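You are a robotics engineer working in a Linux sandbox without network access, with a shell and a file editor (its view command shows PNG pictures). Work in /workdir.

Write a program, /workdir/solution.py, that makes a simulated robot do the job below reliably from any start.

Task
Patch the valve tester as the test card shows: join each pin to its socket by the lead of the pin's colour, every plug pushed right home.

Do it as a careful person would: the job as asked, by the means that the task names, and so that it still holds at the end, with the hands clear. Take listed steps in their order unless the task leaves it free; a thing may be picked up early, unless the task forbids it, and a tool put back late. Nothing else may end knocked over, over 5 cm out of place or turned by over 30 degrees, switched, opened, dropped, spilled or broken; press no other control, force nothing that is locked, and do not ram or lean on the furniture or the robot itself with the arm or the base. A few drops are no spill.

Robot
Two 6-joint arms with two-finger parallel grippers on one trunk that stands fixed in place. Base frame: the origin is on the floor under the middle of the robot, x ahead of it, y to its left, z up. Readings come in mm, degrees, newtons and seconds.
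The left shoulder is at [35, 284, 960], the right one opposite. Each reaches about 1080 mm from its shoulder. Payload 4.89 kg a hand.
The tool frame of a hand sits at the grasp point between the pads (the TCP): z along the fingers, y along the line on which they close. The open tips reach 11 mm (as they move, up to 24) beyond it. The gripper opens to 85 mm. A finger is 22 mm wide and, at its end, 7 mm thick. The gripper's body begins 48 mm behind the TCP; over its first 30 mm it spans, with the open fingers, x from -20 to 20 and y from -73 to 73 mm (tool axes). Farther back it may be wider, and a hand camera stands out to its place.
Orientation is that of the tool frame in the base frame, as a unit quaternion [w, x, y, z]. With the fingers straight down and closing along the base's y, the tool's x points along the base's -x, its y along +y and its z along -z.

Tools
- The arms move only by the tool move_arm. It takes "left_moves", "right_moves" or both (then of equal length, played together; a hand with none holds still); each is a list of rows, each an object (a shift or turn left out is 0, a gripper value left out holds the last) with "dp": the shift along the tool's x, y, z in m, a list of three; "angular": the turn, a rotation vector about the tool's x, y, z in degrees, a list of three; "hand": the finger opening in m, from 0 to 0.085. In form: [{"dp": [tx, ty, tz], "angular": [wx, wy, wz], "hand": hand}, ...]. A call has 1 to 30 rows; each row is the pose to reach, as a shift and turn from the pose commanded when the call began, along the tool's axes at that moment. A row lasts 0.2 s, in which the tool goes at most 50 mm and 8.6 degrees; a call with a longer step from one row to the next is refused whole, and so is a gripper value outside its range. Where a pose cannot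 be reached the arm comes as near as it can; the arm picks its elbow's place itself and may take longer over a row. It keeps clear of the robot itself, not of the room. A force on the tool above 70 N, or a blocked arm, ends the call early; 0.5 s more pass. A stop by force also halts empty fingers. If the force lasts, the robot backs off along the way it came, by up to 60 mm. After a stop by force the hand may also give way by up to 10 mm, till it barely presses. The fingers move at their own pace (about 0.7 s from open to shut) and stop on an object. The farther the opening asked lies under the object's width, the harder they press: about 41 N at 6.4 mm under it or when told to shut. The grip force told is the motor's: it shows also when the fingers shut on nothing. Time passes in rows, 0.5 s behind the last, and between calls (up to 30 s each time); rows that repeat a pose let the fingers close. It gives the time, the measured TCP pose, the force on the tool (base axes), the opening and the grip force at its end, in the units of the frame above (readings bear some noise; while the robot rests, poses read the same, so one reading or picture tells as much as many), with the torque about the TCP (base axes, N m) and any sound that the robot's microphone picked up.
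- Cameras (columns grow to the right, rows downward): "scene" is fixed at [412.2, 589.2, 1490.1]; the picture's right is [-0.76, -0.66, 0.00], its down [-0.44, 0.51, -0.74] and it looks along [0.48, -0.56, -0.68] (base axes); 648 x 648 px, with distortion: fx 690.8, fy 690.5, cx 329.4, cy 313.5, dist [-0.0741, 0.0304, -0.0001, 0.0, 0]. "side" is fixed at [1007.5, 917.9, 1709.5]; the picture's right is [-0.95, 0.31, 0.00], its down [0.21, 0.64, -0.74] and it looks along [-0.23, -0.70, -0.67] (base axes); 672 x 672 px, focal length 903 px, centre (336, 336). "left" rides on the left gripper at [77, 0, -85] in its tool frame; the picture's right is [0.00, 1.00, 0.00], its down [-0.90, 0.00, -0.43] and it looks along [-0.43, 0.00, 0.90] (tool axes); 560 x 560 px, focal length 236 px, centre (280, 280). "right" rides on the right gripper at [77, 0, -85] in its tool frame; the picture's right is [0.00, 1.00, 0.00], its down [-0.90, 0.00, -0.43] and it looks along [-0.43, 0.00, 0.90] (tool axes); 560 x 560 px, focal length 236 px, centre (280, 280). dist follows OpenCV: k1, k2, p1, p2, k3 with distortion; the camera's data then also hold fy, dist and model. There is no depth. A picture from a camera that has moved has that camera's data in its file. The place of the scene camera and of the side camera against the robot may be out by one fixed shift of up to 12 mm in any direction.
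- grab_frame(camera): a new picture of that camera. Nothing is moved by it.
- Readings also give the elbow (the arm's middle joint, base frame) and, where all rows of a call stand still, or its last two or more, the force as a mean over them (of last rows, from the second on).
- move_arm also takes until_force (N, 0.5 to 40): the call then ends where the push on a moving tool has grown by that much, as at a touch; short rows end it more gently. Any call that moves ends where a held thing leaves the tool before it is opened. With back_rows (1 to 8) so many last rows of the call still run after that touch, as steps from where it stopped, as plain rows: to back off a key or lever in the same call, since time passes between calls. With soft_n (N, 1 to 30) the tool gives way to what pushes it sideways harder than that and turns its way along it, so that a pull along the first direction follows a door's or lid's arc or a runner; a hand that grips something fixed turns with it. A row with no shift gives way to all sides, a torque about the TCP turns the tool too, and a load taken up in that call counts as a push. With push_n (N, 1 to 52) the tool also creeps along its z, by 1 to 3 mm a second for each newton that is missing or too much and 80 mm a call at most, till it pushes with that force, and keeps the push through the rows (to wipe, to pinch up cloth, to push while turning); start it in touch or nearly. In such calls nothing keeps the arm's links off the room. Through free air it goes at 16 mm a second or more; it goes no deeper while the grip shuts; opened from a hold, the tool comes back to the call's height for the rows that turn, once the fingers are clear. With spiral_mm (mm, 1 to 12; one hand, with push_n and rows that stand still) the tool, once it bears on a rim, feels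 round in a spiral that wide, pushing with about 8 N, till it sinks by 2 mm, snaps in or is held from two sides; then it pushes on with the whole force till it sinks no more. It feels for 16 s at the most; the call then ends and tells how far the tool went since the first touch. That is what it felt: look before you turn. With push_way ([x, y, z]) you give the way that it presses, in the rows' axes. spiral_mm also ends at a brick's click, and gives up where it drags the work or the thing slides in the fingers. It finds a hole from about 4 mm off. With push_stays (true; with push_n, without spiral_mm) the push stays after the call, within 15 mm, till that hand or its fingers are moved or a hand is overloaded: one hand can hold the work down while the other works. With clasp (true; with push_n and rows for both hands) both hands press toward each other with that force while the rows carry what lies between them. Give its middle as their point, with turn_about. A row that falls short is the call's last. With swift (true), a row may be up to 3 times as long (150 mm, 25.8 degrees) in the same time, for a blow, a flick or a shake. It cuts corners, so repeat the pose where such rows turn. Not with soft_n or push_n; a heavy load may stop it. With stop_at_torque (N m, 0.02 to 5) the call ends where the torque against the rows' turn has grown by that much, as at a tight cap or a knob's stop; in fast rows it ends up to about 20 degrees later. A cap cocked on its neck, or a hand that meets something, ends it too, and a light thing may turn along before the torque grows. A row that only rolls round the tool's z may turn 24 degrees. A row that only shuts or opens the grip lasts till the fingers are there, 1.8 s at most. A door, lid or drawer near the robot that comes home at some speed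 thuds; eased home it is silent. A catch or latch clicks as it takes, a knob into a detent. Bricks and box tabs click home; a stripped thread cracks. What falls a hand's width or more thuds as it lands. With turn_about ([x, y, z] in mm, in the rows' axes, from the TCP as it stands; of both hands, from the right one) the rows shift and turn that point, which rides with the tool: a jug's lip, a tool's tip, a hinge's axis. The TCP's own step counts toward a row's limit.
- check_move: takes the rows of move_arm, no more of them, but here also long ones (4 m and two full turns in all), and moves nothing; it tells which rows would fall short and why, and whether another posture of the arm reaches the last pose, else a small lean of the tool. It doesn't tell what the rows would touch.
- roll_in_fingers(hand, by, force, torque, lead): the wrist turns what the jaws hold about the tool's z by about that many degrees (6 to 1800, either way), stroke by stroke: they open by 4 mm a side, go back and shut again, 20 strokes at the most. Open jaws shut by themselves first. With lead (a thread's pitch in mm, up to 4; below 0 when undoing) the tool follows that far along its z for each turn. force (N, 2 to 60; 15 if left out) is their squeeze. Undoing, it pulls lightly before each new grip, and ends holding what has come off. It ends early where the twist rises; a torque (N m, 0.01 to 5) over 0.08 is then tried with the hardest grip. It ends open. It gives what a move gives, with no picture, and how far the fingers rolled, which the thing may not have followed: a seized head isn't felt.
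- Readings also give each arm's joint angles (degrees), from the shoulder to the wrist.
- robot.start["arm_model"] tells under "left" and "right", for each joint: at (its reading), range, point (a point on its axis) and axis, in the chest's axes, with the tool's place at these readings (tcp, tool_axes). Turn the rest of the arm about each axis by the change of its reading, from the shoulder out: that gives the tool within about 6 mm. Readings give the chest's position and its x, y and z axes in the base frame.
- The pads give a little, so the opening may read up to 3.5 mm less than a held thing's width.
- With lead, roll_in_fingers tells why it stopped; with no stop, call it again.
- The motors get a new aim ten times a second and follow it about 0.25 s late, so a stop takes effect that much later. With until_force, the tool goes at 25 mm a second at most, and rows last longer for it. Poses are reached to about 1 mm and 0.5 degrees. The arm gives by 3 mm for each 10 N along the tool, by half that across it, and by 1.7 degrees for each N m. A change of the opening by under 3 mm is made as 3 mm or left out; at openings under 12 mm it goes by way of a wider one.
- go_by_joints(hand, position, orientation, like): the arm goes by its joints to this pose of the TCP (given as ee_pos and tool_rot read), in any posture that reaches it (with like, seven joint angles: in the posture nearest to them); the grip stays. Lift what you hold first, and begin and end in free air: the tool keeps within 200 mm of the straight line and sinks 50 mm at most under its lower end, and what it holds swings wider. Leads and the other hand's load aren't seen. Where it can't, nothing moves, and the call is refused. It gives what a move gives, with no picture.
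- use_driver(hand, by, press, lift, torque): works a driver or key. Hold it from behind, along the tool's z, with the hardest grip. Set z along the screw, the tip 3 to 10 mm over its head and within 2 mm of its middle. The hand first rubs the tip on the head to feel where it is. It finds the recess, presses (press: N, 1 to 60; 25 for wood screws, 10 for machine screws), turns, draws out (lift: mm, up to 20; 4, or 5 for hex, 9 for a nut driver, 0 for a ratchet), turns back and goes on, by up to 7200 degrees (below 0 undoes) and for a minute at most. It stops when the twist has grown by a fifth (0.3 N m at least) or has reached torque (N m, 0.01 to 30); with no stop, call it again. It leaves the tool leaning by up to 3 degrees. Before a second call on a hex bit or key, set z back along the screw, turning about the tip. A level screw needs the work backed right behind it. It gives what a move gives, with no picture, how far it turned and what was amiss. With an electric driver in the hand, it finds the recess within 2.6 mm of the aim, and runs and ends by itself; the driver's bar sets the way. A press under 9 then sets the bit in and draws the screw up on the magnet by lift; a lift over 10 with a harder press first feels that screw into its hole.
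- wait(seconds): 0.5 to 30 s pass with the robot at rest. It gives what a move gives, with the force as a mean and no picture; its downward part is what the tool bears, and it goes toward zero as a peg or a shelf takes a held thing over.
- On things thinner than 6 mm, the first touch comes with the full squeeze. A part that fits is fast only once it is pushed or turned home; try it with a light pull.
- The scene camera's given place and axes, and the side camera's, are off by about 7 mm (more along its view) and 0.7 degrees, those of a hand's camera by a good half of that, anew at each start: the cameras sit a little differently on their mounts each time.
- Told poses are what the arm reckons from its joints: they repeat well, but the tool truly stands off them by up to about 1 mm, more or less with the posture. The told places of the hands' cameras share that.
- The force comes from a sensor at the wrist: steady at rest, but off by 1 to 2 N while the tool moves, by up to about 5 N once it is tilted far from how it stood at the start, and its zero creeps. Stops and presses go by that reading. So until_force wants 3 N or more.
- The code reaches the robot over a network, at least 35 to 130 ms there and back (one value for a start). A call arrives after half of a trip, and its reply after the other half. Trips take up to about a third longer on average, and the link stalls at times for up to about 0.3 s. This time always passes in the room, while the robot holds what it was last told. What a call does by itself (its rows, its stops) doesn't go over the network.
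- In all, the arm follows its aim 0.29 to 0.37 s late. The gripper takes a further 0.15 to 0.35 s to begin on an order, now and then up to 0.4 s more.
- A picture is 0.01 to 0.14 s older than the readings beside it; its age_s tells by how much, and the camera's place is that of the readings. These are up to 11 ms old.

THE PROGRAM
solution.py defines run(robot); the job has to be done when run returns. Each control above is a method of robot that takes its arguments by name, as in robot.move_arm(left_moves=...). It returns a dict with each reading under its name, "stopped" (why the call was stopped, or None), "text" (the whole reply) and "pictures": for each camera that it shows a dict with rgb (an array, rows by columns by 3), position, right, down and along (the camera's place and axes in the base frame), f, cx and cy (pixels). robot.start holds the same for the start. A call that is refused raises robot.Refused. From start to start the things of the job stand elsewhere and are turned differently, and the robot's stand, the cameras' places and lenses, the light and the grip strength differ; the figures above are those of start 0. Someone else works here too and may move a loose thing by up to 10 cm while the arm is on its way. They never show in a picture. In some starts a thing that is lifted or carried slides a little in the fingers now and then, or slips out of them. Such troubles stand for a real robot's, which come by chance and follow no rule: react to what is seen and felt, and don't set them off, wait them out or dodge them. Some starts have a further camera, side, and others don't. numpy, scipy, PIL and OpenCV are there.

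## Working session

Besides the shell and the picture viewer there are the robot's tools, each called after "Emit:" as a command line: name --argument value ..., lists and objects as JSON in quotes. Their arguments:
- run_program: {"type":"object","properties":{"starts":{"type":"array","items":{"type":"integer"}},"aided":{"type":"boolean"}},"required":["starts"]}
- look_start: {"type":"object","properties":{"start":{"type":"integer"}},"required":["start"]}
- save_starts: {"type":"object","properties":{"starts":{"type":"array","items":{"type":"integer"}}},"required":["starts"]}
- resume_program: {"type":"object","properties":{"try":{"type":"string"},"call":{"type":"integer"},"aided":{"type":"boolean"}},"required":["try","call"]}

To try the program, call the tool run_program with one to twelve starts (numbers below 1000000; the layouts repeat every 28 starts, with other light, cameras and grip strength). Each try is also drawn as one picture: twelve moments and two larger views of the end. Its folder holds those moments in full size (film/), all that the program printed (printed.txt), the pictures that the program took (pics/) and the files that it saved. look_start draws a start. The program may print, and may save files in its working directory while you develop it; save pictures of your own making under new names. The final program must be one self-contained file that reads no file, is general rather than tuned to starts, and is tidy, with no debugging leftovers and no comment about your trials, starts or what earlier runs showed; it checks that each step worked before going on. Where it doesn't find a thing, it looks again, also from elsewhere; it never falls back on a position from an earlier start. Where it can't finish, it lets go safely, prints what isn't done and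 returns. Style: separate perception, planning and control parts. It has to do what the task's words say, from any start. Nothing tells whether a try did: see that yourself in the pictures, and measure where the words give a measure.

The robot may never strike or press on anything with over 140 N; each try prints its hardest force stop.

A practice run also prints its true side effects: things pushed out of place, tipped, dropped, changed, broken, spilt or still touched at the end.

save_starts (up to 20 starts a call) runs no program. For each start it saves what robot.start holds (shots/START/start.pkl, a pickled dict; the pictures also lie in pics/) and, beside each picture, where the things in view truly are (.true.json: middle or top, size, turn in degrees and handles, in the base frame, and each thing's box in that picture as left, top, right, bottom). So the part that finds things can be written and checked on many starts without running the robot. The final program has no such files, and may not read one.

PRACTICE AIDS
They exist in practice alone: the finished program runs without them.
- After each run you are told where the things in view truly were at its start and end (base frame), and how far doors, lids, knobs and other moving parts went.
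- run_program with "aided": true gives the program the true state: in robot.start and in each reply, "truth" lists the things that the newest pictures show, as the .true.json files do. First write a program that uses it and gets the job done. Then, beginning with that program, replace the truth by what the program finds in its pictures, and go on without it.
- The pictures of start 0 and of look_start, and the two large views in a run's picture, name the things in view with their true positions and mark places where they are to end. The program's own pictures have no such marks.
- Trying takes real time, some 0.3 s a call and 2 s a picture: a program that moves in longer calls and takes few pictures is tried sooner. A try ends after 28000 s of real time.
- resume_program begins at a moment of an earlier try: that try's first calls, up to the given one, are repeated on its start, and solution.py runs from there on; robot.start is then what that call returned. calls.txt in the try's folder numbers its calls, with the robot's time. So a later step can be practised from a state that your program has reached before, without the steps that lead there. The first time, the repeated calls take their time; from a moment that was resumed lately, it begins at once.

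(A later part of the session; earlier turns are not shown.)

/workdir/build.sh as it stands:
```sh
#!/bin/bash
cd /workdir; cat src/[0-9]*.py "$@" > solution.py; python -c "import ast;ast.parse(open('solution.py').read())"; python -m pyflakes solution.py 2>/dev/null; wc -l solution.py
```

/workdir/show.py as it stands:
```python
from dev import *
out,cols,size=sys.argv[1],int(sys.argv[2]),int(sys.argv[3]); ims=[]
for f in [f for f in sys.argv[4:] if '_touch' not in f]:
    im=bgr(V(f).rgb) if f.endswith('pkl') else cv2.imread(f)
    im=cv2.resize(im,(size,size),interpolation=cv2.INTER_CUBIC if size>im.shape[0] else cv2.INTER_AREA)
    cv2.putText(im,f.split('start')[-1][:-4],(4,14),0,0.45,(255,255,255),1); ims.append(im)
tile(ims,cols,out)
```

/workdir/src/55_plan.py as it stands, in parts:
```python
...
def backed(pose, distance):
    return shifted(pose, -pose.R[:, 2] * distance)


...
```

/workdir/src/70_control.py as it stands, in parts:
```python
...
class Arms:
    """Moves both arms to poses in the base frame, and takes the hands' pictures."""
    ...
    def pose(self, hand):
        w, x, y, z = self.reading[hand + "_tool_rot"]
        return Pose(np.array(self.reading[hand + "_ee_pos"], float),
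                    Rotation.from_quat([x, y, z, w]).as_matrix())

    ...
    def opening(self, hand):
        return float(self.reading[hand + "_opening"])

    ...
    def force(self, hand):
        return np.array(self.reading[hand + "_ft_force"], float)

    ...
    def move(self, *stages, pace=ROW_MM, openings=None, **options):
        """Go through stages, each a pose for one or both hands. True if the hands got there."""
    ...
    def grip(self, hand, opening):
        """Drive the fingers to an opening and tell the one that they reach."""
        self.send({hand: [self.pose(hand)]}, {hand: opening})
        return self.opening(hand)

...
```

Emit:
run_program --starts '[88,1008,1011,1017,1018,1023,1027,1029,1032,1033,1034,1035]'

```text
start 88: the program ran to its end; ended at 1457 s after 615 calls; force stops 0; side effects: none; picture: runs/020_start88/film.png
truly, at the start (base frame, mm): brown test lead middle [692.0, 194.0, 743.0]; brown test plug middle [658.0, 113.0, 746.0], turned -11.0 degrees; brown test plug middle [692.0, 107.0, 746.0], turned -11.0 degrees; red test lead middle [811.0, -358.0, 743.0]; red test plug middle [798.0, -272.0, 746.0], turned -3.0 degrees; red test plug middle [832.0, -273.0, 746.0], turned -3.0 degrees; orange test lead middle [887.0, 294.0, 743.0]; orange test plug middle [869.0, 209.0, 746.0], turned -1.0 degrees; orange test plug middle [903.0, 208.0, 746.0], turned -1.0 degrees; yellow test lead middle [641.0, -216.0, 743.0]; yellow test plug middle [647.0, -129.0, 746.0], turned -15.0 degrees; yellow test plug middle [679.0, -137.0, 746.0], turned -15.0 degrees; green test lead middle [760.0, 327.0, 743.0]; green test plug middle [725.0, 248.0, 746.0], turned -13.0 degrees; green test plug middle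 [758.0, 240.0, 746.0], turned -13.0 degrees; blue test lead middle [891.0, -330.0, 743.0]
truly, at the end (base frame, mm): brown test lead middle [810.0, 99.0, 864.0]; brown test plug middle [854.0, 55.0, 811.0], turned -169.0 degrees; brown test plug middle [803.0, 124.0, 792.0], turned -176.0 degrees; red test lead middle [800.0, 97.0, 881.0]; red test plug middle [855.0, 89.0, 811.0], turned -118.0 degrees; red test plug middle [802.0, 90.0, 792.0], turned 49.0 degrees; orange test lead middle [810.0, 86.0, 882.0]; orange test plug middle [856.0, 123.0, 811.0], turned -172.0 degrees; orange test plug middle [802.0, 56.0, 792.0], turned 172.0 degrees; yellow test lead middle [794.0, -35.0, 875.0]; yellow test plug middle [801.0, 22.0, 792.0], turned -42.0 degrees; yellow test plug middle [851.0, -81.0, 811.0], turned 115.0 degrees; green test lead middle [790.0, -68.0, 867.0]; green test plug middle [850.0, -115.0, 811.0], turned -44.0 degrees; green test plug middle [800.0, -12.0, 792.0], turned -134.0 degrees; blue test lead middle [806.0, -76.0, 852.0]
All nine leads are patched.

start 1008: the program ran to its end; ended at 1474 s after 620 calls; force stops 0; side effects: none; picture: runs/020_start1008/film.png
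truly, at the start (base frame, mm): brown test lead middle [720.0, 314.0, 743.0]; brown test plug middle [706.0, 228.0, 746.0], turned 2.0 degrees; brown test plug middle [740.0, 229.0, 746.0], turned 2.0 degrees; red test lead middle [865.0, -332.0, 743.0]; red test plug middle [848.0, -247.0, 746.0], turned 0.0 degrees; red test plug middle [882.0, -247.0, 746.0], turned 0.0 degrees; orange test lead middle [932.0, 292.0, 743.0]; orange test plug middle [915.0, 206.0, 746.0], turned 0.0 degrees; orange test plug middle [949.0, 206.0, 746.0], turned 0.0 degrees; yellow test lead middle [693.0, -333.0, 743.0]; yellow test plug middle [700.0, -246.0, 746.0], turned -16.0 degrees; yellow test plug middle [733.0, -256.0, 746.0], turned -16.0 degrees; green test lead middle [790.0, 344.0, 743.0]; green test plug middle [773.0, 258.0, 746.0], turned 0.0 degrees; green test plug middle [807.0, 258.0, 746.0], turned 0.0 degrees; blue test lead middle [964.0, -373.0, 743.0]
truly, at the end (base frame, mm): brown test lead middle [815.0, 97.0, 843.0]; brown test plug middle [804.0, 118.0, 792.0], turned -113.0 degrees; brown test plug middle [848.0, 45.0, 811.0], turned 151.0 degrees; red test lead middle [806.0, 60.0, 874.0]; red test plug middle [800.0, 85.0, 792.0], turned 10.0 degrees; red test plug middle [852.0, 79.0, 811.0], turned -67.0 degrees; orange test lead middle [808.0, 79.0, 882.0]; orange test plug middle [856.0, 112.0, 811.0], turned -180.0 degrees; orange test plug middle [796.0, 51.0, 792.0], turned 176.0 degrees; yellow test lead middle [778.0, -40.0, 874.0]; yellow test plug middle [792.0, 17.0, 792.0], turned -40.0 degrees; yellow test plug middle [832.0, -90.0, 811.0], turned 107.0 degrees; green test lead middle [774.0, -71.0, 866.0]; green test plug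 middle [829.0, -124.0, 811.0], turned -49.0 degrees; green test plug middle [788.0, -17.0, 792.0], turned -133.0 degrees; blue test lead middle [787.0, -81.0, 854.0]
All nine leads are patched.

start 1011: the program ran to its end; ended at 1421 s after 625 calls; force stops 0; side effects: none; picture: runs/020_start1011/film.png
truly, at the start (base frame, mm): brown test lead middle [676.0, 240.0, 743.0]; brown test plug middle [651.0, 156.0, 746.0], turned -5.0 degrees; brown test plug middle [684.0, 153.0, 746.0], turned -5.0 degrees; red test lead middle [815.0, -432.0, 743.0]; red test plug middle [798.0, -347.0, 746.0], turned 0.0 degrees; red test plug middle [832.0, -347.0, 746.0], turned 0.0 degrees; orange test lead middle [875.0, 212.0, 743.0]; orange test plug middle [865.0, 126.0, 746.0], turned 5.0 degrees; orange test plug middle [899.0, 129.0, 746.0], turned 5.0 degrees; yellow test lead middle [689.0, -391.0, 743.0]; yellow test plug middle [655.0, -311.0, 746.0], turned 12.0 degrees; yellow test plug middle [689.0, -304.0, 746.0], turned 12.0 degrees; green test lead middle [650.0, 72.0, 743.0]; green test plug middle [637.0, -14.0, 746.0], turned 3.0 degrees; green test plug middle [671.0, -12.0, 746.0], turned 3.0 degrees; blue test lead middle [940.0, -451.0, 743.0]
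truly, at the end (base frame, mm): brown test lead middle [758.0, -45.0, 878.0]; brown test plug middle [811.0, -68.0, 811.0], turned 131.0 degrees; brown test plug middle [758.0, -1.0, 792.0], turned -174.0 degrees; red test lead middle [769.0, -59.0, 874.0]; red test plug middle [758.0, -35.0, 792.0], turned 20.0 degrees; red test plug middle [811.0, -34.0, 811.0], turned -65.0 degrees; orange test lead middle [772.0, -46.0, 881.0]; orange test plug middle [811.0, 0.0, 811.0], turned 136.0 degrees; orange test plug middle [759.0, -68.0, 792.0], turned -172.0 degrees; yellow test lead middle [781.0, -141.0, 875.0]; yellow test plug middle [813.0, -204.0, 811.0], turned 104.0 degrees; yellow test plug middle [759.0, -102.0, 792.0], turned 22.0 degrees; green test lead middle [780.0, -176.0, 877.0]; green test plug middle [760.0, -136.0, 792.0], turned -151.0 degrees; green test plug middle [813.0, -238.0, 813.0], turned -97.0 degrees; blue test lead middle [765.0, -202.0, 851.0]
All nine leads are patched.

start 1017: the program ran to its end; ended at 1423 s after 621 calls; force stops 0; side effects: none; picture: runs/020_start1017/film.png
truly, at the start (base frame, mm): brown test lead middle [698.0, 208.0, 743.0]; brown test plug middle [645.0, 139.0, 746.0], turned -26.0 degrees; brown test plug middle [675.0, 124.0, 746.0], turned -26.0 degrees; red test lead middle [815.0, -382.0, 743.0]; red test plug middle [798.0, -296.0, 746.0], turned 0.0 degrees; red test plug middle [832.0, -296.0, 746.0], turned 0.0 degrees; orange test lead middle [882.0, 242.0, 743.0]; orange test plug middle [865.0, 156.0, 746.0], turned 0.0 degrees; orange test plug middle [899.0, 156.0, 746.0], turned 0.0 degrees; yellow test lead middle [671.0, -249.0, 743.0]; yellow test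 plug middle [643.0, -167.0, 746.0], turned 8.0 degrees; yellow test plug middle [677.0, -162.0, 746.0], turned 8.0 degrees; green test lead middle [745.0, 242.0, 744.0]; green test plug middle [728.0, 157.0, 746.0], turned -5.0 degrees; green test plug middle [761.0, 156.0, 746.0], turned 0.0 degrees; blue test lead middle [943.0, -423.0, 743.0]
truly, at the end (base frame, mm): brown test lead middle [770.0, 20.0, 880.0]; brown test plug middle [821.0, -6.0, 811.0], turned 158.0 degrees; brown test plug middle [766.0, 59.0, 792.0], turned -174.0 degrees; red test lead middle [764.0, 35.0, 880.0]; red test plug middle [820.0, 28.0, 811.0], turned -113.0 degrees; red test plug middle [767.0, 26.0, 792.0], turned 59.0 degrees; orange test lead middle [781.0, 17.0, 882.0]; orange test plug middle [819.0, 61.0, 811.0], turned 158.0 degrees; orange test plug middle [769.0, -8.0, 792.0], turned 179.0 degrees; yellow test lead middle [794.0, -83.0, 877.0]; yellow test plug middle [826.0, -142.0, 811.0], turned 103.0 degrees; yellow test plug middle [770.0, -42.0, 792.0], turned 19.0 degrees; green test lead middle [779.0, -122.0, 879.0]; green test plug middle [771.0, -76.0, 792.0], turned -125.0 degrees; green test plug middle [828.0, -176.0, 811.0], turned -103.0 degrees; blue test lead middle [778.0, -89.0, 875.0]
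All nine leads are patched.

start 1018: the program ran to its end; ended at 1456 s after 649 calls; force stops 0; side effects: none; picture: runs/020_start1018/film.png
truly, at the start (base frame, mm): brown test lead middle [668.0, 133.0, 743.0]; brown test plug middle [658.0, 47.0, 746.0], turned 5.0 degrees; brown test plug middle [692.0, 50.0, 746.0], turned 5.0 degrees; red test lead middle [828.0, -487.0, 743.0]; red test plug middle [797.0, -402.0, 746.0], turned 9.0 degrees; red test plug middle [832.0, -404.0, 746.0], turned 10.0 degrees; orange test lead middle [882.0, 142.0, 743.0]; orange test plug middle [865.0, 56.0, 746.0], turned 0.0 degrees; orange test plug middle [899.0, 56.0, 746.0], turned 0.0 degrees; yellow test lead middle [659.0, -441.0, 743.0]; yellow test plug middle [644.0, -355.0, 746.0], turned -2.0 degrees; yellow test plug middle [678.0, -356.0, 746.0], turned -2.0 degrees; green test lead middle [743.0, 130.0, 743.0]; green test plug middle [726.0, 44.0, 746.0], turned 0.0 degrees; green test plug middle [760.0, 45.0, 746.0], turned 0.0 degrees; blue test lead middle [867.0, -525.0, 744.0]
truly, at the end (base frame, mm): brown test lead middle [755.0, -92.0, 878.0]; brown test plug middle [808.0, -115.0, 811.0], turned 132.0 degrees; brown test plug middle [755.0, -47.0, 792.0], turned -174.0 degrees; red test lead middle [764.0, -101.0, 874.0]; red test plug middle [808.0, -81.0, 811.0], turned 123.0 degrees; red test plug middle [755.0, -81.0, 792.0], turned -169.0 degrees; orange test lead middle [768.0, -93.0, 880.0]; orange test plug middle [808.0, -47.0, 811.0], turned 133.0 degrees; orange test plug middle [755.0, -115.0, 792.0], turned -178.0 degrees; yellow test lead middle [785.0, -193.0, 873.0]; yellow test plug middle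 [809.0, -251.0, 811.0], turned 87.0 degrees; yellow test plug middle [756.0, -149.0, 792.0], turned 14.0 degrees; green test lead middle [772.0, -229.0, 879.0]; green test plug middle [756.0, -183.0, 792.0], turned -155.0 degrees; green test plug middle [809.0, -285.0, 811.0], turned -104.0 degrees; blue test lead middle [765.0, -246.0, 854.0]
red lead: the fingers missed the plug
All nine leads are patched.

start 1023: the program ran to its end; ended at 1472 s after 630 calls; force stops 0; side effects: none; picture: runs/020_start1023/film.png
truly, at the start (base frame, mm): brown test lead middle [690.0, 244.0, 743.0]; brown test plug middle [656.0, 164.0, 746.0], turned -11.0 degrees; brown test plug middle [690.0, 157.0, 746.0], turned -11.0 degrees; red test lead middle [815.0, -382.0, 743.0]; red test plug middle [798.0, -297.0, 746.0], turned 0.0 degrees; red test plug middle [832.0, -297.0, 746.0], turned 0.0 degrees; orange test lead middle [877.0, 227.0, 743.0]; orange test plug middle [865.0, 140.0, 746.0], turned 4.0 degrees; orange test plug middle [899.0, 142.0, 746.0], turned 4.0 degrees; yellow test lead middle [627.0, -332.0, 743.0]; yellow test plug middle [649.0, -247.0, 746.0], turned -26.0 degrees; yellow test plug middle [680.0, -262.0, 746.0], turned -26.0 degrees; green test lead middle [686.0, 154.0, 745.0]; green test plug middle [662.0, 70.0, 746.0], turned -1.0 degrees; green test plug middle [696.0, 69.0, 746.0], turned -1.0 degrees; blue test lead middle [889.0, -378.0, 743.0]
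truly, at the end (base frame, mm): brown test lead middle [780.0, 51.0, 846.0]; brown test plug middle [765.0, 65.0, 792.0], turned -107.0 degrees; brown test plug middle [817.0, -3.0, 811.0], turned 114.0 degrees; red test lead middle [775.0, 6.0, 873.0]; red test plug middle [765.0, 31.0, 792.0], turned 19.0 degrees; red test plug middle [818.0, 31.0, 811.0], turned -68.0 degrees; orange test lead middle [776.0, 23.0, 882.0]; orange test plug middle [818.0, 65.0, 811.0], turned 166.0 degrees; orange test plug middle [765.0, -3.0, 792.0], turned 176.0 degrees; yellow test lead middle [758.0, -103.0, 868.0]; yellow test plug middle [764.0, -37.0, 792.0], turned -41.0 degrees; yellow test plug middle [816.0, -139.0, 811.0], turned 124.0 degrees; green test lead middle [772.0, -114.0, 879.0]; green test plug middle [764.0, -71.0, 792.0], turned -123.0 degrees; green test plug middle [816.0, -173.0, 811.0], turned -120.0 degrees; blue test lead middle [770.0, -135.0, 854.0]
All nine leads are patched.

start 1027: the program ran to its end; ended at 1446 s after 629 calls; force stops 0; side effects: none; picture: runs/020_start1027/film.png
truly, at the start (base frame, mm): brown test lead middle [733.0, 127.0, 745.0]; brown test plug middle [698.0, 48.0, 746.0], turned -16.0 degrees; brown test plug middle [730.0, 39.0, 746.0], turned -16.0 degrees; red test lead middle [868.0, -404.0, 743.0]; red test plug middle [850.0, -318.0, 746.0], turned 0.0 degrees; red test plug middle [884.0, -318.0, 746.0], turned 0.0 degrees; orange test lead middle [932.0, 242.0, 743.0]; orange test plug middle [915.0, 156.0, 746.0], turned 0.0 degrees; orange test plug middle [949.0, 156.0, 746.0], turned 0.0 degrees; yellow test lead middle [723.0, -423.0, 743.0]; yellow test plug middle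 [698.0, -339.0, 746.0], turned 6.0 degrees; yellow test plug middle [733.0, -336.0, 746.0], turned 5.0 degrees; green test lead middle [680.0, 210.0, 743.0]; green test plug middle [697.0, 124.0, 746.0], turned 23.0 degrees; green test plug middle [729.0, 138.0, 746.0], turned 23.0 degrees; blue test lead middle [949.0, -427.0, 743.0]
truly, at the end (base frame, mm): brown test lead middle [849.0, 50.0, 869.0]; brown test plug middle [884.0, -7.0, 811.0], turned 157.0 degrees; brown test plug middle [839.0, 67.0, 792.0], turned 169.0 degrees; red test lead middle [844.0, 6.0, 872.0]; red test plug middle [835.0, 33.0, 792.0], turned 18.0 degrees; red test plug middle [888.0, 27.0, 811.0], turned -75.0 degrees; orange test lead middle [828.0, 40.0, 876.0]; orange test plug middle [831.0, -1.0, 792.0], turned -110.0 degrees; orange test plug middle [891.0, 61.0, 811.0], turned 114.0 degrees; yellow test lead middle [845.0, -75.0, 874.0]; yellow test plug middle [868.0, -142.0, 811.0], turned 100.0 degrees; yellow test plug middle [828.0, -35.0, 792.0], turned 17.0 degrees; green test lead middle [823.0, -112.0, 879.0]; green test plug middle [824.0, -68.0, 792.0], turned -132.0 degrees; green test plug middle [864.0, -176.0, 811.0], turned -108.0 degrees; blue test lead middle [826.0, -131.0, 854.0]
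All nine leads are patched.

start 1029: the program ran to its end; ended at 1449 s after 657 calls; force stops 0; side effects: none; picture: runs/020_start1029/film.png
truly, at the start (base frame, mm): brown test lead middle [701.0, 92.0, 743.0]; brown test plug middle [643.0, 27.0, 746.0], turned -30.0 degrees; brown test plug middle [673.0, 10.0, 746.0], turned -30.0 degrees; red test lead middle [801.0, -502.0, 743.0]; red test plug middle [798.0, -415.0, 746.0], turned -9.0 degrees; red test plug middle [831.0, -420.0, 746.0], turned -9.0 degrees; orange test lead middle [882.0, 142.0, 743.0]; orange test plug middle [865.0, 56.0, 746.0], turned 0.0 degrees; orange test plug middle [899.0, 56.0, 746.0], turned 0.0 degrees; yellow test lead middle [690.0, -501.0, 743.0]; yellow test plug middle [655.0, -422.0, 746.0], turned 13.0 degrees; yellow test plug middle [688.0, -414.0, 746.0], turned 13.0 degrees; green test lead middle [744.0, 142.0, 743.0]; green test plug middle [727.0, 57.0, 746.0], turned 0.0 degrees; green test plug middle [761.0, 56.0, 746.0], turned 0.0 degrees; blue test lead middle [942.0, -482.0, 743.0]
truly, at the end (base frame, mm): brown test lead middle [799.0, -44.0, 846.0]; brown test plug middle [787.0, -28.0, 792.0], turned -72.0 degrees; brown test plug middle [830.0, -102.0, 811.0], turned 95.0 degrees; red test lead middle [790.0, -87.0, 873.0]; red test plug middle [783.0, -61.0, 792.0], turned 10.0 degrees; red test plug middle [835.0, -68.0, 811.0], turned -72.0 degrees; orange test lead middle [794.0, -75.0, 881.0]; orange test plug middle [839.0, -35.0, 811.0], turned 126.0 degrees; orange test plug middle [778.0, -95.0, 792.0], turned 174.0 degrees; yellow test lead middle [788.0, -176.0, 878.0]; yellow test plug middle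 [812.0, -237.0, 811.0], turned 76.0 degrees; yellow test plug middle [774.0, -129.0, 792.0], turned 8.0 degrees; green test lead middle [757.0, -213.0, 875.0]; green test plug middle [808.0, -270.0, 812.0], turned 48.0 degrees; green test plug middle [769.0, -162.0, 792.0], turned 99.0 degrees; blue test lead middle [768.0, -185.0, 881.0]
green lead: the fingers missed the plug
All nine leads are patched.

start 1032: the program ran to its end; ended at 1467 s after 631 calls; force stops 0; side effects: none; picture: runs/020_start1032/film.png
truly, at the start (base frame, mm): brown test lead middle [627.0, 297.0, 743.0]; brown test plug middle [642.0, 212.0, 746.0], turned 21.0 degrees; brown test plug middle [674.0, 224.0, 746.0], turned 21.0 degrees; red test lead middle [728.0, -221.0, 743.0]; red test plug middle [687.0, -146.0, 746.0], turned -3.0 degrees; red test plug middle [721.0, -147.0, 746.0], turned -3.0 degrees; orange test lead middle [876.0, 312.0, 743.0]; orange test plug middle [867.0, 226.0, 746.0], turned 5.0 degrees; orange test plug middle [900.0, 229.0, 746.0], turned 5.0 degrees; yellow test lead middle [690.0, -376.0, 743.0]; yellow test plug middle [651.0, -298.0, 746.0], turned 15.0 degrees; yellow test plug middle [684.0, -289.0, 746.0], turned 15.0 degrees; green test lead middle [753.0, 317.0, 743.0]; green test plug middle [729.0, 234.0, 746.0], turned -5.0 degrees; green test plug middle [762.0, 231.0, 746.0], turned -5.0 degrees; blue test lead middle [888.0, -363.0, 743.0]
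truly, at the end (base frame, mm): brown test lead middle [812.0, 84.0, 844.0]; brown test plug middle [798.0, 101.0, 792.0], turned -104.0 degrees; brown test plug middle [853.0, 35.0, 811.0], turned 141.0 degrees; red test lead middle [819.0, 54.0, 874.0]; red test plug middle [799.0, 67.0, 792.0], turned 75.0 degrees; red test plug middle [852.0, 69.0, 811.0], turned -33.0 degrees; orange test lead middle [810.0, 61.0, 882.0]; orange test plug middle [850.0, 103.0, 811.0], turned 177.0 degrees; orange test plug middle [801.0, 33.0, 792.0], turned -179.0 degrees; yellow test lead middle [831.0, -43.0, 872.0]; yellow test plug middle [859.0, -101.0, 811.0], turned 101.0 degrees; yellow test plug middle [802.0, -1.0, 792.0], turned -3.0 degrees; green test lead middle [819.0, -78.0, 879.0]; green test plug middle [803.0, -35.0, 792.0], turned -108.0 degrees; green test plug middle [860.0, -135.0, 812.0], turned -102.0 degrees; blue test lead middle [813.0, -99.0, 853.0]
All nine leads are patched.

start 1033: the program ran to its end; ended at 1427 s after 623 calls; force stops 0; side effects: none; picture: runs/020_start1033/film.png
truly, at the start (base frame, mm): brown test lead middle [742.0, 202.0, 745.0]; brown test plug middle [702.0, 129.0, 746.0], turned -23.0 degrees; brown test plug middle [733.0, 115.0, 746.0], turned -23.0 degrees; red test lead middle [860.0, -322.0, 743.0]; red test plug middle [845.0, -236.0, 746.0], turned -1.0 degrees; red test plug middle [879.0, -237.0, 746.0], turned -1.0 degrees; orange test lead middle [932.0, 292.0, 743.0]; orange test plug middle [915.0, 206.0, 746.0], turned 0.0 degrees; orange test plug middle [949.0, 206.0, 746.0], turned 0.0 degrees; yellow test lead middle [686.0, -248.0, 743.0]; yellow test plug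 middle [686.0, -161.0, 746.0], turned -11.0 degrees; yellow test plug middle [719.0, -168.0, 746.0], turned -11.0 degrees; green test lead middle [708.0, 289.0, 743.0]; green test plug middle [690.0, 204.0, 746.0], turned -1.0 degrees; green test plug middle [724.0, 203.0, 746.0], turned -1.0 degrees; blue test lead middle [1043.0, -320.0, 743.0]
truly, at the end (base frame, mm): brown test lead middle [827.0, 92.0, 879.0]; brown test plug middle [874.0, 57.0, 811.0], turned 170.0 degrees; brown test plug middle [825.0, 128.0, 792.0], turned -151.0 degrees; red test lead middle [835.0, 69.0, 873.0]; red test plug middle [823.0, 94.0, 792.0], turned 30.0 degrees; red test plug middle [876.0, 91.0, 811.0], turned -90.0 degrees; orange test lead middle [831.0, 89.0, 882.0]; orange test plug middle [877.0, 125.0, 811.0], turned 173.0 degrees; orange test plug middle [821.0, 60.0, 792.0], turned 178.0 degrees; yellow test lead middle [847.0, -17.0, 868.0]; yellow test plug middle [867.0, -79.0, 811.0], turned 98.0 degrees; yellow test plug middle [819.0, 26.0, 792.0], turned -14.0 degrees; green test lead middle [828.0, -51.0, 878.0]; green test plug middle [818.0, -8.0, 792.0], turned -112.0 degrees; green test plug middle [865.0, -113.0, 811.0], turned -106.0 degrees; blue test lead middle [821.0, -72.0, 852.0]
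All nine leads are patched.

start 1034: the program ran to its end; ended at 1426 s after 626 calls; force stops 0; side effects: none; picture: runs/020_start1034/film.png
truly, at the start (base frame, mm): brown test lead middle [670.0, 293.0, 743.0]; brown test plug middle [656.0, 207.0, 746.0], turned 2.0 degrees; brown test plug middle [690.0, 208.0, 746.0], turned 2.0 degrees; red test lead middle [814.0, -360.0, 743.0]; red test plug middle [799.0, -274.0, 746.0], turned -1.0 degrees; red test plug middle [833.0, -275.0, 746.0], turned -1.0 degrees; orange test lead middle [882.0, 292.0, 743.0]; orange test plug middle [865.0, 206.0, 746.0], turned 0.0 degrees; orange test plug middle [899.0, 206.0, 746.0], turned 0.0 degrees; yellow test lead middle [641.0, -365.0, 743.0]; yellow test plug middle [633.0, -278.0, 746.0], turned -7.0 degrees; yellow test plug middle [667.0, -282.0, 746.0], turned -6.0 degrees; green test lead middle [751.0, 293.0, 743.0]; green test plug middle [728.0, 209.0, 746.0], turned -4.0 degrees; green test plug middle [762.0, 206.0, 746.0], turned -4.0 degrees; blue test lead middle [881.0, -367.0, 743.0]
truly, at the end (base frame, mm): brown test lead middle [747.0, 93.0, 845.0]; brown test plug middle [731.0, 103.0, 792.0], turned -103.0 degrees; brown test plug middle [789.0, 39.0, 811.0], turned 103.0 degrees; red test lead middle [745.0, 46.0, 873.0]; red test plug middle [734.0, 70.0, 792.0], turned 23.0 degrees; red test plug middle [786.0, 73.0, 811.0], turned -61.0 degrees; orange test lead middle [746.0, 61.0, 881.0]; orange test plug middle [784.0, 107.0, 811.0], turned 142.0 degrees; orange test plug middle [736.0, 36.0, 792.0], turned -178.0 degrees; yellow test lead middle [770.0, -40.0, 872.0]; yellow test plug middle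 [798.0, -96.0, 811.0], turned 88.0 degrees; yellow test plug middle [738.0, 2.0, 792.0], turned 34.0 degrees; green test lead middle [736.0, -90.0, 872.0]; green test plug middle [800.0, -130.0, 811.0], turned -39.0 degrees; green test plug middle [741.0, -32.0, 792.0], turned 179.0 degrees; blue test lead middle [753.0, -96.0, 853.0]
All nine leads are patched.

start 1035: the program ran to its end; ended at 1539 s after 663 calls; force stops 0; side effects: none; picture: runs/020_start1035/film.png
truly, at the start (base frame, mm): brown test lead middle [697.0, 161.0, 743.0]; brown test plug middle [687.0, 74.0, 746.0], turned 4.0 degrees; brown test plug middle [721.0, 77.0, 746.0], turned 4.0 degrees; red test lead middle [870.0, -491.0, 743.0]; red test plug middle [847.0, -406.0, 746.0], turned 4.0 degrees; red test plug middle [881.0, -404.0, 746.0], turned 4.0 degrees; orange test lead middle [932.0, 142.0, 743.0]; orange test plug middle [915.0, 56.0, 746.0], turned 0.0 degrees; orange test plug middle [949.0, 56.0, 746.0], turned 0.0 degrees; yellow test lead middle [684.0, -394.0, 743.0]; yellow test plug middle [701.0, -309.0, 746.0], turned -23.0 degrees; yellow test plug middle [733.0, -322.0, 746.0], turned -23.0 degrees; green test lead middle [776.0, 175.0, 743.0]; green test plug middle [764.0, 89.0, 746.0], turned 4.0 degrees; green test plug middle [798.0, 91.0, 746.0], turned 4.0 degrees; blue test lead middle [933.0, -500.0, 743.0]
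truly, at the end (base frame, mm): brown test lead middle [822.0, -90.0, 879.0]; brown test plug middle [876.0, -110.0, 811.0], turned 162.0 degrees; brown test plug middle [815.0, -49.0, 792.0], turned -159.0 degrees; red test lead middle [833.0, -105.0, 874.0]; red test plug middle [820.0, -83.0, 792.0], turned 23.0 degrees; red test plug middle [872.0, -76.0, 811.0], turned -57.0 degrees; orange test lead middle [833.0, -90.0, 882.0]; orange test plug middle [868.0, -42.0, 811.0], turned 167.0 degrees; orange test plug middle [824.0, -116.0, 792.0], turned -171.0 degrees; yellow test lead middle [849.0, -186.0, 846.0]; yellow test plug middle [894.0, -244.0, 811.0], turned 102.0 degrees; yellow test plug middle [829.0, -150.0, 792.0], turned 24.0 degrees; green test lead middle [853.0, -219.0, 875.0]; green test plug middle [833.0, -184.0, 792.0], turned -118.0 degrees; green test plug middle [899.0, -278.0, 811.0], turned -96.0 degrees; blue test lead middle [849.0, -245.0, 850.0]
All nine leads are patched.
```

```bash
cd /workdir; cp solution.py old/solution_020.py; cp -r src old/src_020; ls runs/020_start1011 runs/020_start1011/film; ls runs/020_start1011/pics | wc -l; ls runs/020_start1011/pics | tail -70 | grep png | tr '\n' ' '; cat runs/020_start1011/printed.txt; grep -h "^PUSH" runs/019_start*/log.txt | awk '{print $2,$4}' | sort | uniq -c; grep -h "^PUSH" runs/019_start*/log.txt | awk '{printf "%d\n", $3}' | sort -n | uniq -c | tr '\n' ' '
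```

```text
runs/020_start1011:
calls.txt
film
film.png
pics
printed.txt
solution.py

runs/020_start1011/film:
00_0s.png
01_39s.png
02_90s.png
03_147s.png
04_215s.png
05_318s.png
06_500s.png
07_688s.png
08_898s.png
09_1050s.png
10_1230s.png
11_1421s.png
324
534_left.png 542_left.png 555_right.png 557_right.png 559_right.png 563_right.png 569_left.png 571_left.png 573_left.png 576_left.png 578_left.png 581_right.png 584_right.png 593_left.png 596_left.png 599_left.png 606_left.png 621_right.png 623_right.png 625_right.png 628_right.png 634_left.png 636_left.png 638_left.png 642_left.png 644_left.png 647_right.png 650_right.png 661_left.png 664_left.png 667_left.png 674_left.png 676_left.png 679_right.png 681_right.png All nine leads are patched.
      1 24 False
    197 24 True
      1 32 True
      1 13       1 16      90 17     106 18       1 20 
```

View /workdir/runs/020_start1011/film.png

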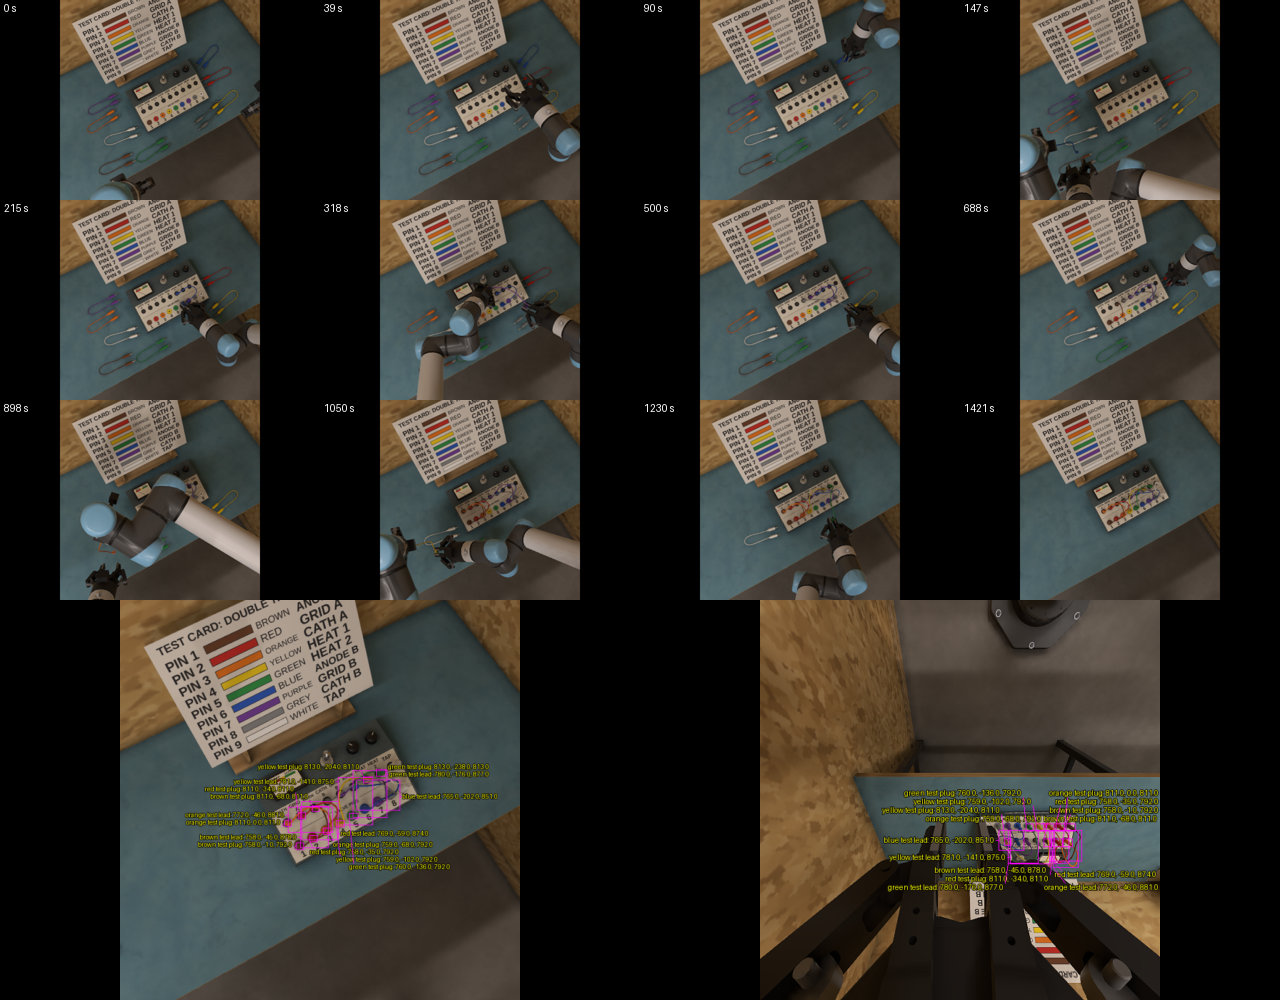

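```bash
cd /workdir && for f in $(grep -l "^PULL" runs/*/log.txt); do echo $f; grep "^PUSH\|^PULL" $f | cut -c1-130; done | head -70; sed -n '455,625p' runs/020_start1011/calls.txt | awk '{printf "%s:%s%s ", $1, $2, substr($4,1,1)}'
```

```text
runs/012_start6/log.txt
PUSH [ 1.9  0.  -1.6] [-0.4 -0.2 -0.4] False [0.19, -0.28, 0.37]
PUSH [ 2.1  0.4 -2.4] [-0.1 -1.7  0.1] False [0.13, -0.21, 0.32]
PUSH [ 2.1  0.2 -3.5] [-1.4 -1.8  2.5] False [0.13, -0.18, 0.32]
PUSH [ 2.4  0.4 -4.3] [ 0.7 -2.   4.1] False [0.20, -0.15, 0.35]
PUSH [ 2.   0.3 -5.3] [ 1.5 -1.8  5.3] False [0.13, -0.22, 0.33]
PUSH [ 2.1  0.2 -7.7] [-1.6 -1.3  3.1] False [0.10, -0.26, 0.33]
PUSH [ 2.1  0.4 -9.3] [-2.2 -1.2  3.3] False [0.13, -0.18, 0.31]
PUSH [ 2.1  0.3 -9.9] [-1.2 -1.7  4.7] False [0.11, -0.24, 0.31]
PUSH [  2.    0.5 -10.4] [ 0.8 -1.3  7. ] False [0.20, -0.15, 0.34]
PUSH [  2.3   0.1 -10.9] [ 0.9 -1.1  8.4] False [0.22, -0.16, 0.34]
PUSH [  2.3   0.1 -11.4] [ 1.5 -2.7 10.6] False [0.21, -0.15, 0.37]
PUSH [  1.9   0.4 -11.7] [ 1.2 -2.3 12.1] False [0.23, -0.13, 0.34]
PUSH [  2.    0.3 -12.1] [ 1.6 -2.3 13.9] False [0.20, -0.16, 0.36]
PUSH [  2.    0.4 -12.6] [ 2.  -3.3 15.8] False [0.18, -0.11, 0.32]
PUSH [  2.1   0.2 -16.3] [ 0.7 -2.4 10.4] True [0.11, -0.17, 0.29]
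PUSH [  2.    0.2 -16.3] [ 2.4 -2.6 13.6] False [0.19, -0.16, 0.33]
PUSH [  2.    0.2 -16.3] [ 3.2 -3.5 16.1] False [0.18, -0.08, 0.28]
PUSH [  1.9   0.2 -16.4] [ 3.4 -3.2 19.1] False [0.16, -0.10, 0.27]
PUSH [  1.9   0.2 -16.4] [ 3.9 -4.2 21.3] False [0.12, -0.09, 0.24]
PUSH [  1.8   0.3 -16.3] [ 3.2 -4.1 24.6] False [0.17, -0.10, 0.29]
PUSH [  1.6   0.3 -16.5] [ 5.4 -3.9 26.5] False [0.18, -0.14, 0.30]
PUSH [  1.4   0.2 -16.5] [ 7.  -5.1 28.7] False [0.10, -0.12, 0.23]
PUSH [  1.3   0.2 -16.4] [ 6.7 -4.4 32.1] False [0.10, -0.13, 0.25]
PUSH [  1.3   0.3 -16.6] [ 7.1 -5.7 34.3] False [0.07, -0.13, 0.21]
PULL [  1.2   0.2 -16.5] [ 6.6 -4.3 32.4] [] None
PULL [  1.3   0.2 -16.6] [ 6.8 -4.6 30.5] [] None
PULL [  1.2   0.2 -16.5] [ 4.5 -5.1 26.7] [] None
PULL [  1.3   0.2 -16.6] [ 3.8 -3.8 24.1] [] None
PULL [  1.3   0.3 -16.5] [ 3.9 -4.5 21.1] [] None
PULL [  1.3   0.2 -16.5] [ 3.7 -2.8 18.8] [] None
PULL [  1.2   0.1 -16.5] [ 3.6 -3.4 17.4] [] None
PULL [  1.2   0.1 -16.5] [ 0.3 -1.9 12.5] [] None
PULL [  1.3   0.2 -16.5] [ 0.3 -2.1 10.8] [] None
PULL [  1.3   0.1 -16.5] [-0.1 -1.2  7.1] [] None
PULL [  1.4   0.2 -16.5] [-0.1 -1.9  5.5] [] None
PULL [  1.4   0.2 -16.5] [-2.8 -1.5  3.5] [] None
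PULL [  1.4   0.2 -16.6] [-3.2 -0.7 -0.4] [] None
PULL [  1.5   0.2 -16.5] [-2.9 -0.9 -1.8] [] None
PULL [  1.6   0.2 -16.6] [-3.9 -0.1 -5.9] [] None
PULL [  1.7   0.1 -16.6] [-3.5  0.1 -7.4] [] None
PULL [  1.8   0.1 -16.5] [ -6.2   1.3 -10.2] [] None
PULL [  1.9   0.  -15.3] [ -6.3   0.4 -10.7] [] None
PULL [  2.1   0.  -14.2] [ -6.3   0.5 -10.8] [] None
PULL [  2.    0.1 -12.7] [ -4.1  -0.1 -11.6] [] None
PULL [ 2.  -0.2 -5.3] [-0.2 -1.8 -3.8] [] None
PULL [ 1.8  0.1 -2.9] [ 0.6 -1.6  0.1] [heard: pop] None
PULL [ 1.9  0.2 -1.9] [ 0.5 -0.9 -1.6] [] None
PULL [1.4 0.9 0.2] [ 0.  -0.2 -0.7] [] None
PULL [1.3 0.4 1.4] [-0.1 -0.3 -1.4] [] None
PULL [1.9 0.8 2.9] [-0.1 -0.4 -1.2] [] None
PULL [1.6 0.3 4.3] [-0.5 -0.1 -0.9] [] None
runs/014_start8/log.txt
PUSH 24 18.46 True
PULL 8 1.39 False
PULL 12 30.61 True
455:1044.1g 456:1046.5m 457:1046.5g 458:1048.7m 459:1050.4m 460:1050.4g 461:1057.0m 462:1057.2g 463:1064.0m 464:1066.3m 465:1066.4g 466:1067.4m 467:1069.9m 468:1070.0g 469:1071.4m 470:1073.7m 471:1077.1m 472:1078.4m 473:1084.7m 474:1088.7m 475:1090.6m 476:1090.7g 477:1093.6m 478:1095.9m 479:1095.9g 480:1097.0m 481:1099.5m 482:1099.5g 483:1100.9m 484:1103.4m 485:1107.2m 486:1109.2m 487:1115.5m 488:1120.1m 489:1120.1g 490:1121.7m 491:1123.4m 492:1124.7m 493:1126.0m 494:1127.5m 495:1129.1m 496:1132.2m 497:1142.3m 498:1146.2m 499:1150.1m 500:1154.3m 501:1158.8w 502:1158.9g 503:1161.8m 504:1161.9g 505:1163.7m 506:1163.7g 507:1165.8m 508:1167.9m 509:1168.0g 510:1173.5m 511:1175.0m 512:1176.8m 513:1179.6m 514:1184.1w 515:1184.2g 516:1187.1m 517:1187.2g 518:1188.9m 519:1189.0g 520:1191.2m 521:1192.6m 522:1192.7g 523:1198.6m 524:1198.7g 525:1205.3m 526:1207.6m 527:1207.7g 528:1208.7m 529:1211.2m 530:1211.2g 531:1212.8m 532:1215.3m 533:1218.4m 534:1220.3m 535:1226.6m 536:1230.3m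 537:1232.3m 538:1232.4g 539:1235.3m 540:1237.6m 541:1237.6g 542:1238.7m 543:1241.2m 544:1241.3g 545:1242.7m 546:1245.0m 547:1248.8m 548:1249.9m 549:1256.2m 550:1262.0m 551:1262.0g 552:1264.2m 553:1265.0m 554:1266.7m 555:1267.8m 556:1269.1m 557:1270.4m 558:1272.1m 559:1274.2m 560:1284.9m 561:1288.7m 562:1292.3m 563:1296.5m 564:1301.0w 565:1301.1g 566:1303.8m 567:1303.9g 568:1305.8m 569:1305.9g 570:1308.1m 571:1309.7m 572:1309.8g 573:1315.4m 574:1316.8m 575:1318.8m 576:1321.5m 577:1326.0w 578:1326.1g 579:1328.8m 580:1328.9g 581:1330.8m 582:1330.9g 583:1333.0m 584:1333.9m 585:1335.6m 586:1335.7g 587:1341.5m 588:1341.6g 589:1348.3m 590:1350.6m 591:1350.6g 592:1351.7m 593:1354.0m 594:1354.1g 595:1355.5m 596:1357.3m 597:1358.6m 598:1360.3m 599:1363.9m 600:1365.6m 601:1371.9m 602:1375.6m 603:1380.2m 604:1380.3g 605:1383.2m 606:1385.5m 607:1385.6g 608:1386.6m 609:1389.3m 610:1389.4g 611:1391.0m 612:1393.1m 613:1397.1m 614:1398.4m 615:1404.8m 616:1407.1m 617:1407.2g 618:1409.3m 619:1409.3g 620:1413.1m 621:1416.2m 622:1416.3g 623:1418.4m 624:1418.5g 625:1421.5m 
```

```bash
cd /workdir && r=runs/020_start1011/pics; ls $r | grep png | tail -40 | tr '\n' ' '; python show.py v/a.png 4 480 $r/{557,559,563}_right.png $r/581_right.png $r/584_right.png $r/{593,596,599}_left.png $r/{647,650}_right.png $r/{679,681}_right.png
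```

```text
514_left.png 517_right.png 520_right.png 528_left.png 531_left.png 534_left.png 542_left.png 555_right.png 557_right.png 559_right.png 563_right.png 569_left.png 571_left.png 573_left.png 576_left.png 578_left.png 581_right.png 584_right.png 593_left.png 596_left.png 599_left.png 606_left.png 621_right.png 623_right.png 625_right.png 628_right.png 634_left.png 636_left.png 638_left.png 642_left.png 644_left.png 647_right.png 650_right.png 661_left.png 664_left.png 667_left.png 674_left.png 676_left.png 679_right.png 681_right.png 
```

View /workdir/v/a.png

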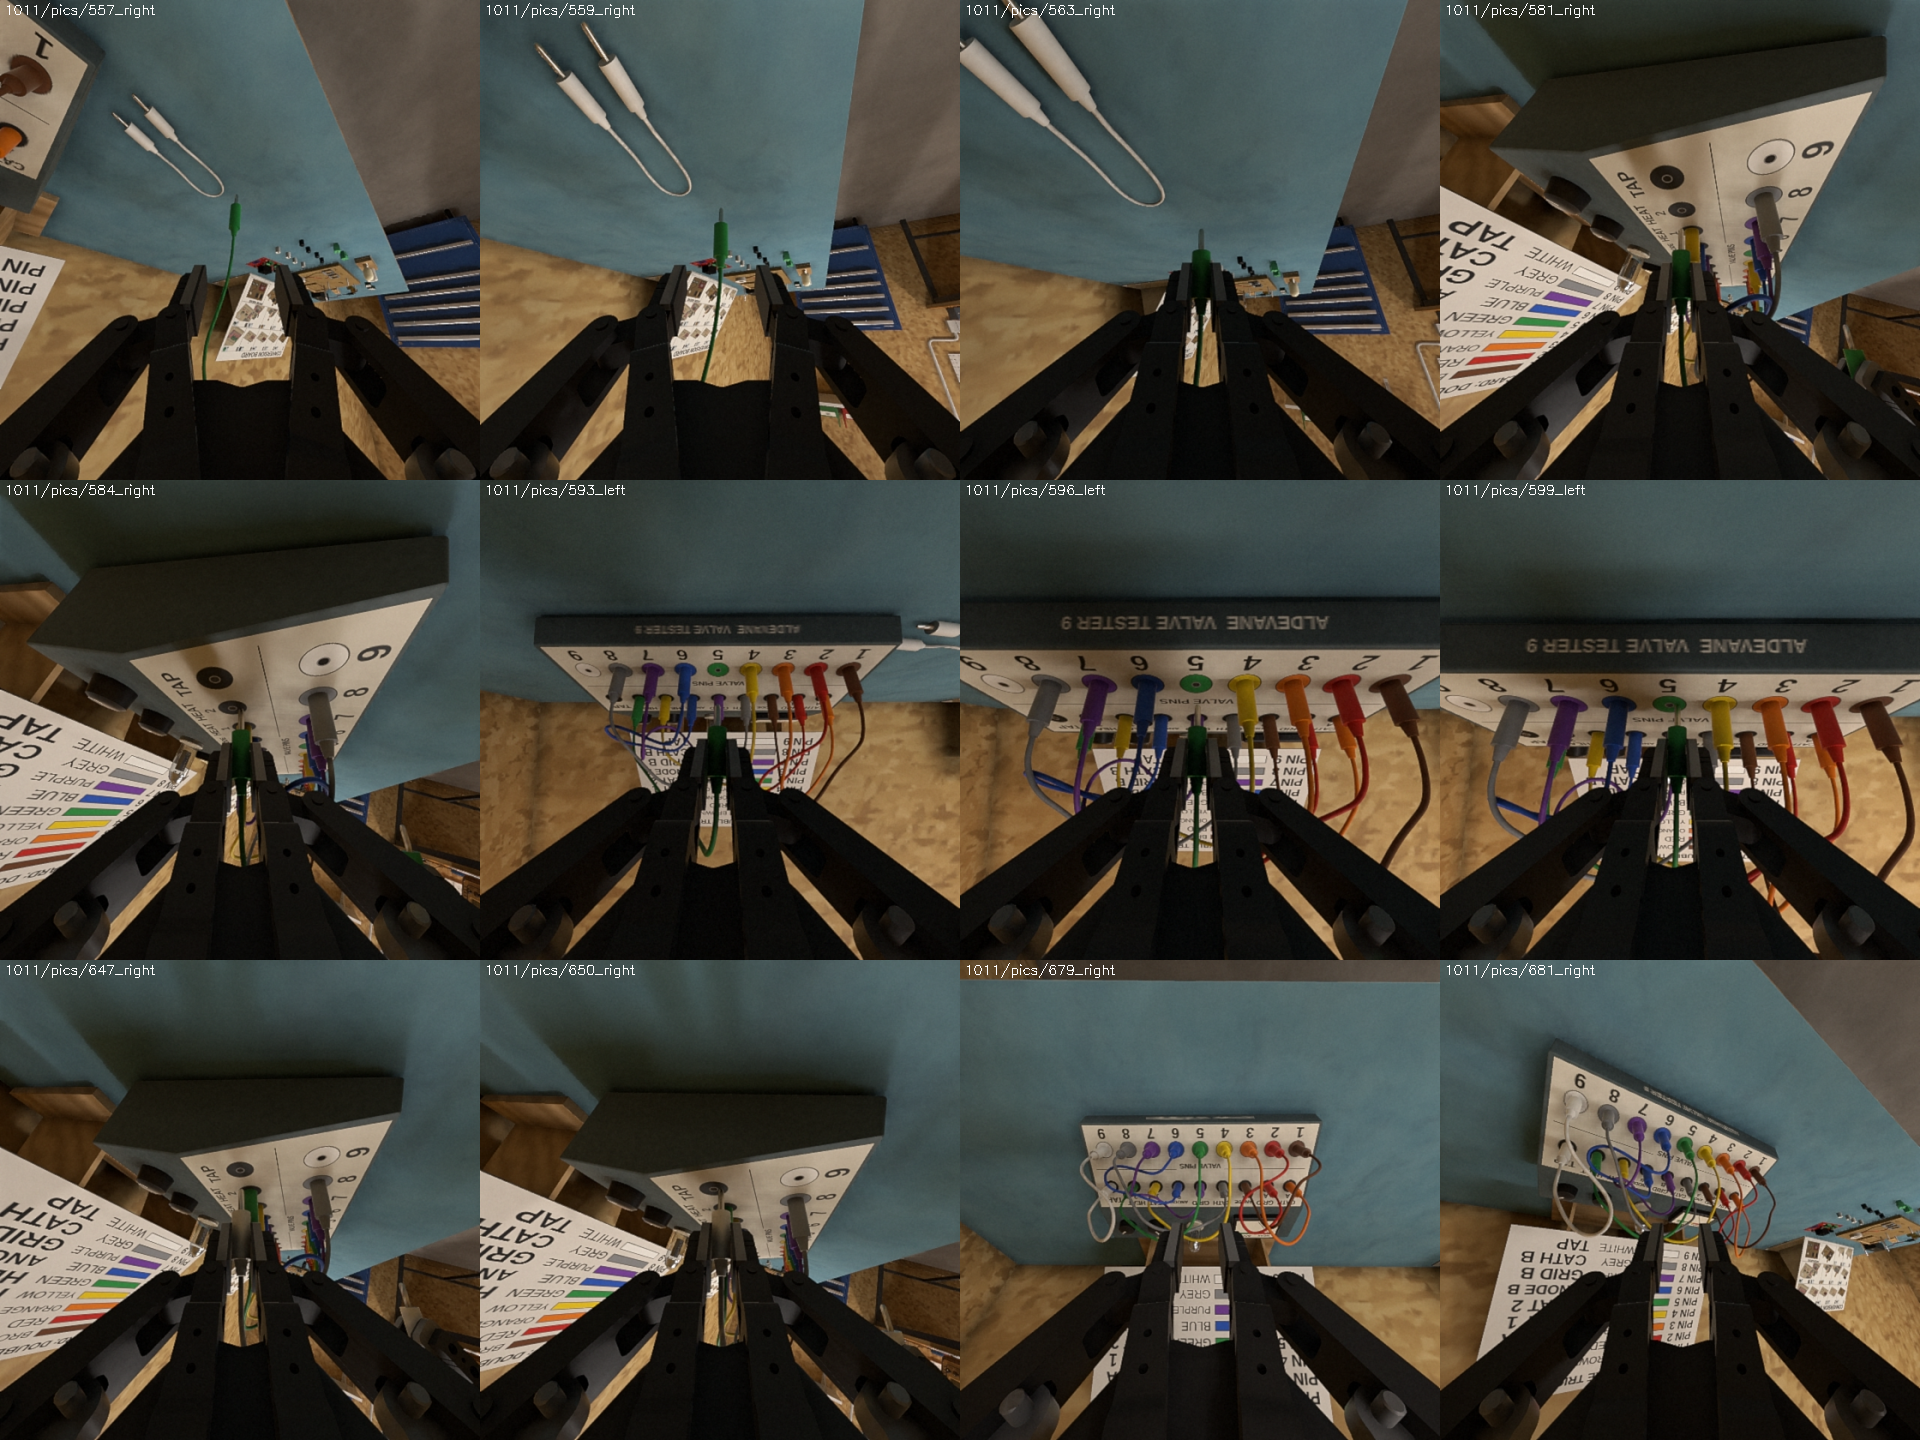

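```bash
cd /workdir && cat > e10.py <<'E'
def run(robot):
    A=Arms(robot)
    def tr(tag):
        out=set()
        for cam in ('scene','left','right'):
            r=robot.grab_frame(camera=cam)
            out|={(t['name'][:6],tuple(t['centre']),t.get('tilt')) for t in r.get('truth') or [] if t['name'].endswith('plug') and t['centre'][2]>800 and t['name'][:3] in('gre','yel')}
            cv2.imwrite(tag+cam+'.png',r['pictures'][cam]['rgb'][:,:,::-1])
        print(tag,sorted(out),A.force('right'),A.pose('right').p,A.opening('right'))
    print(robot.start['text'][:900])
    tr('a')
    if A.opening('right')<14:
        A.grip('right',23); tr('b')
        A.move({'right':backed(A.pose('right'),140)},until_force=7); tr('c')
E
./build.sh e10.py
```

```text
2336 solution.py
```

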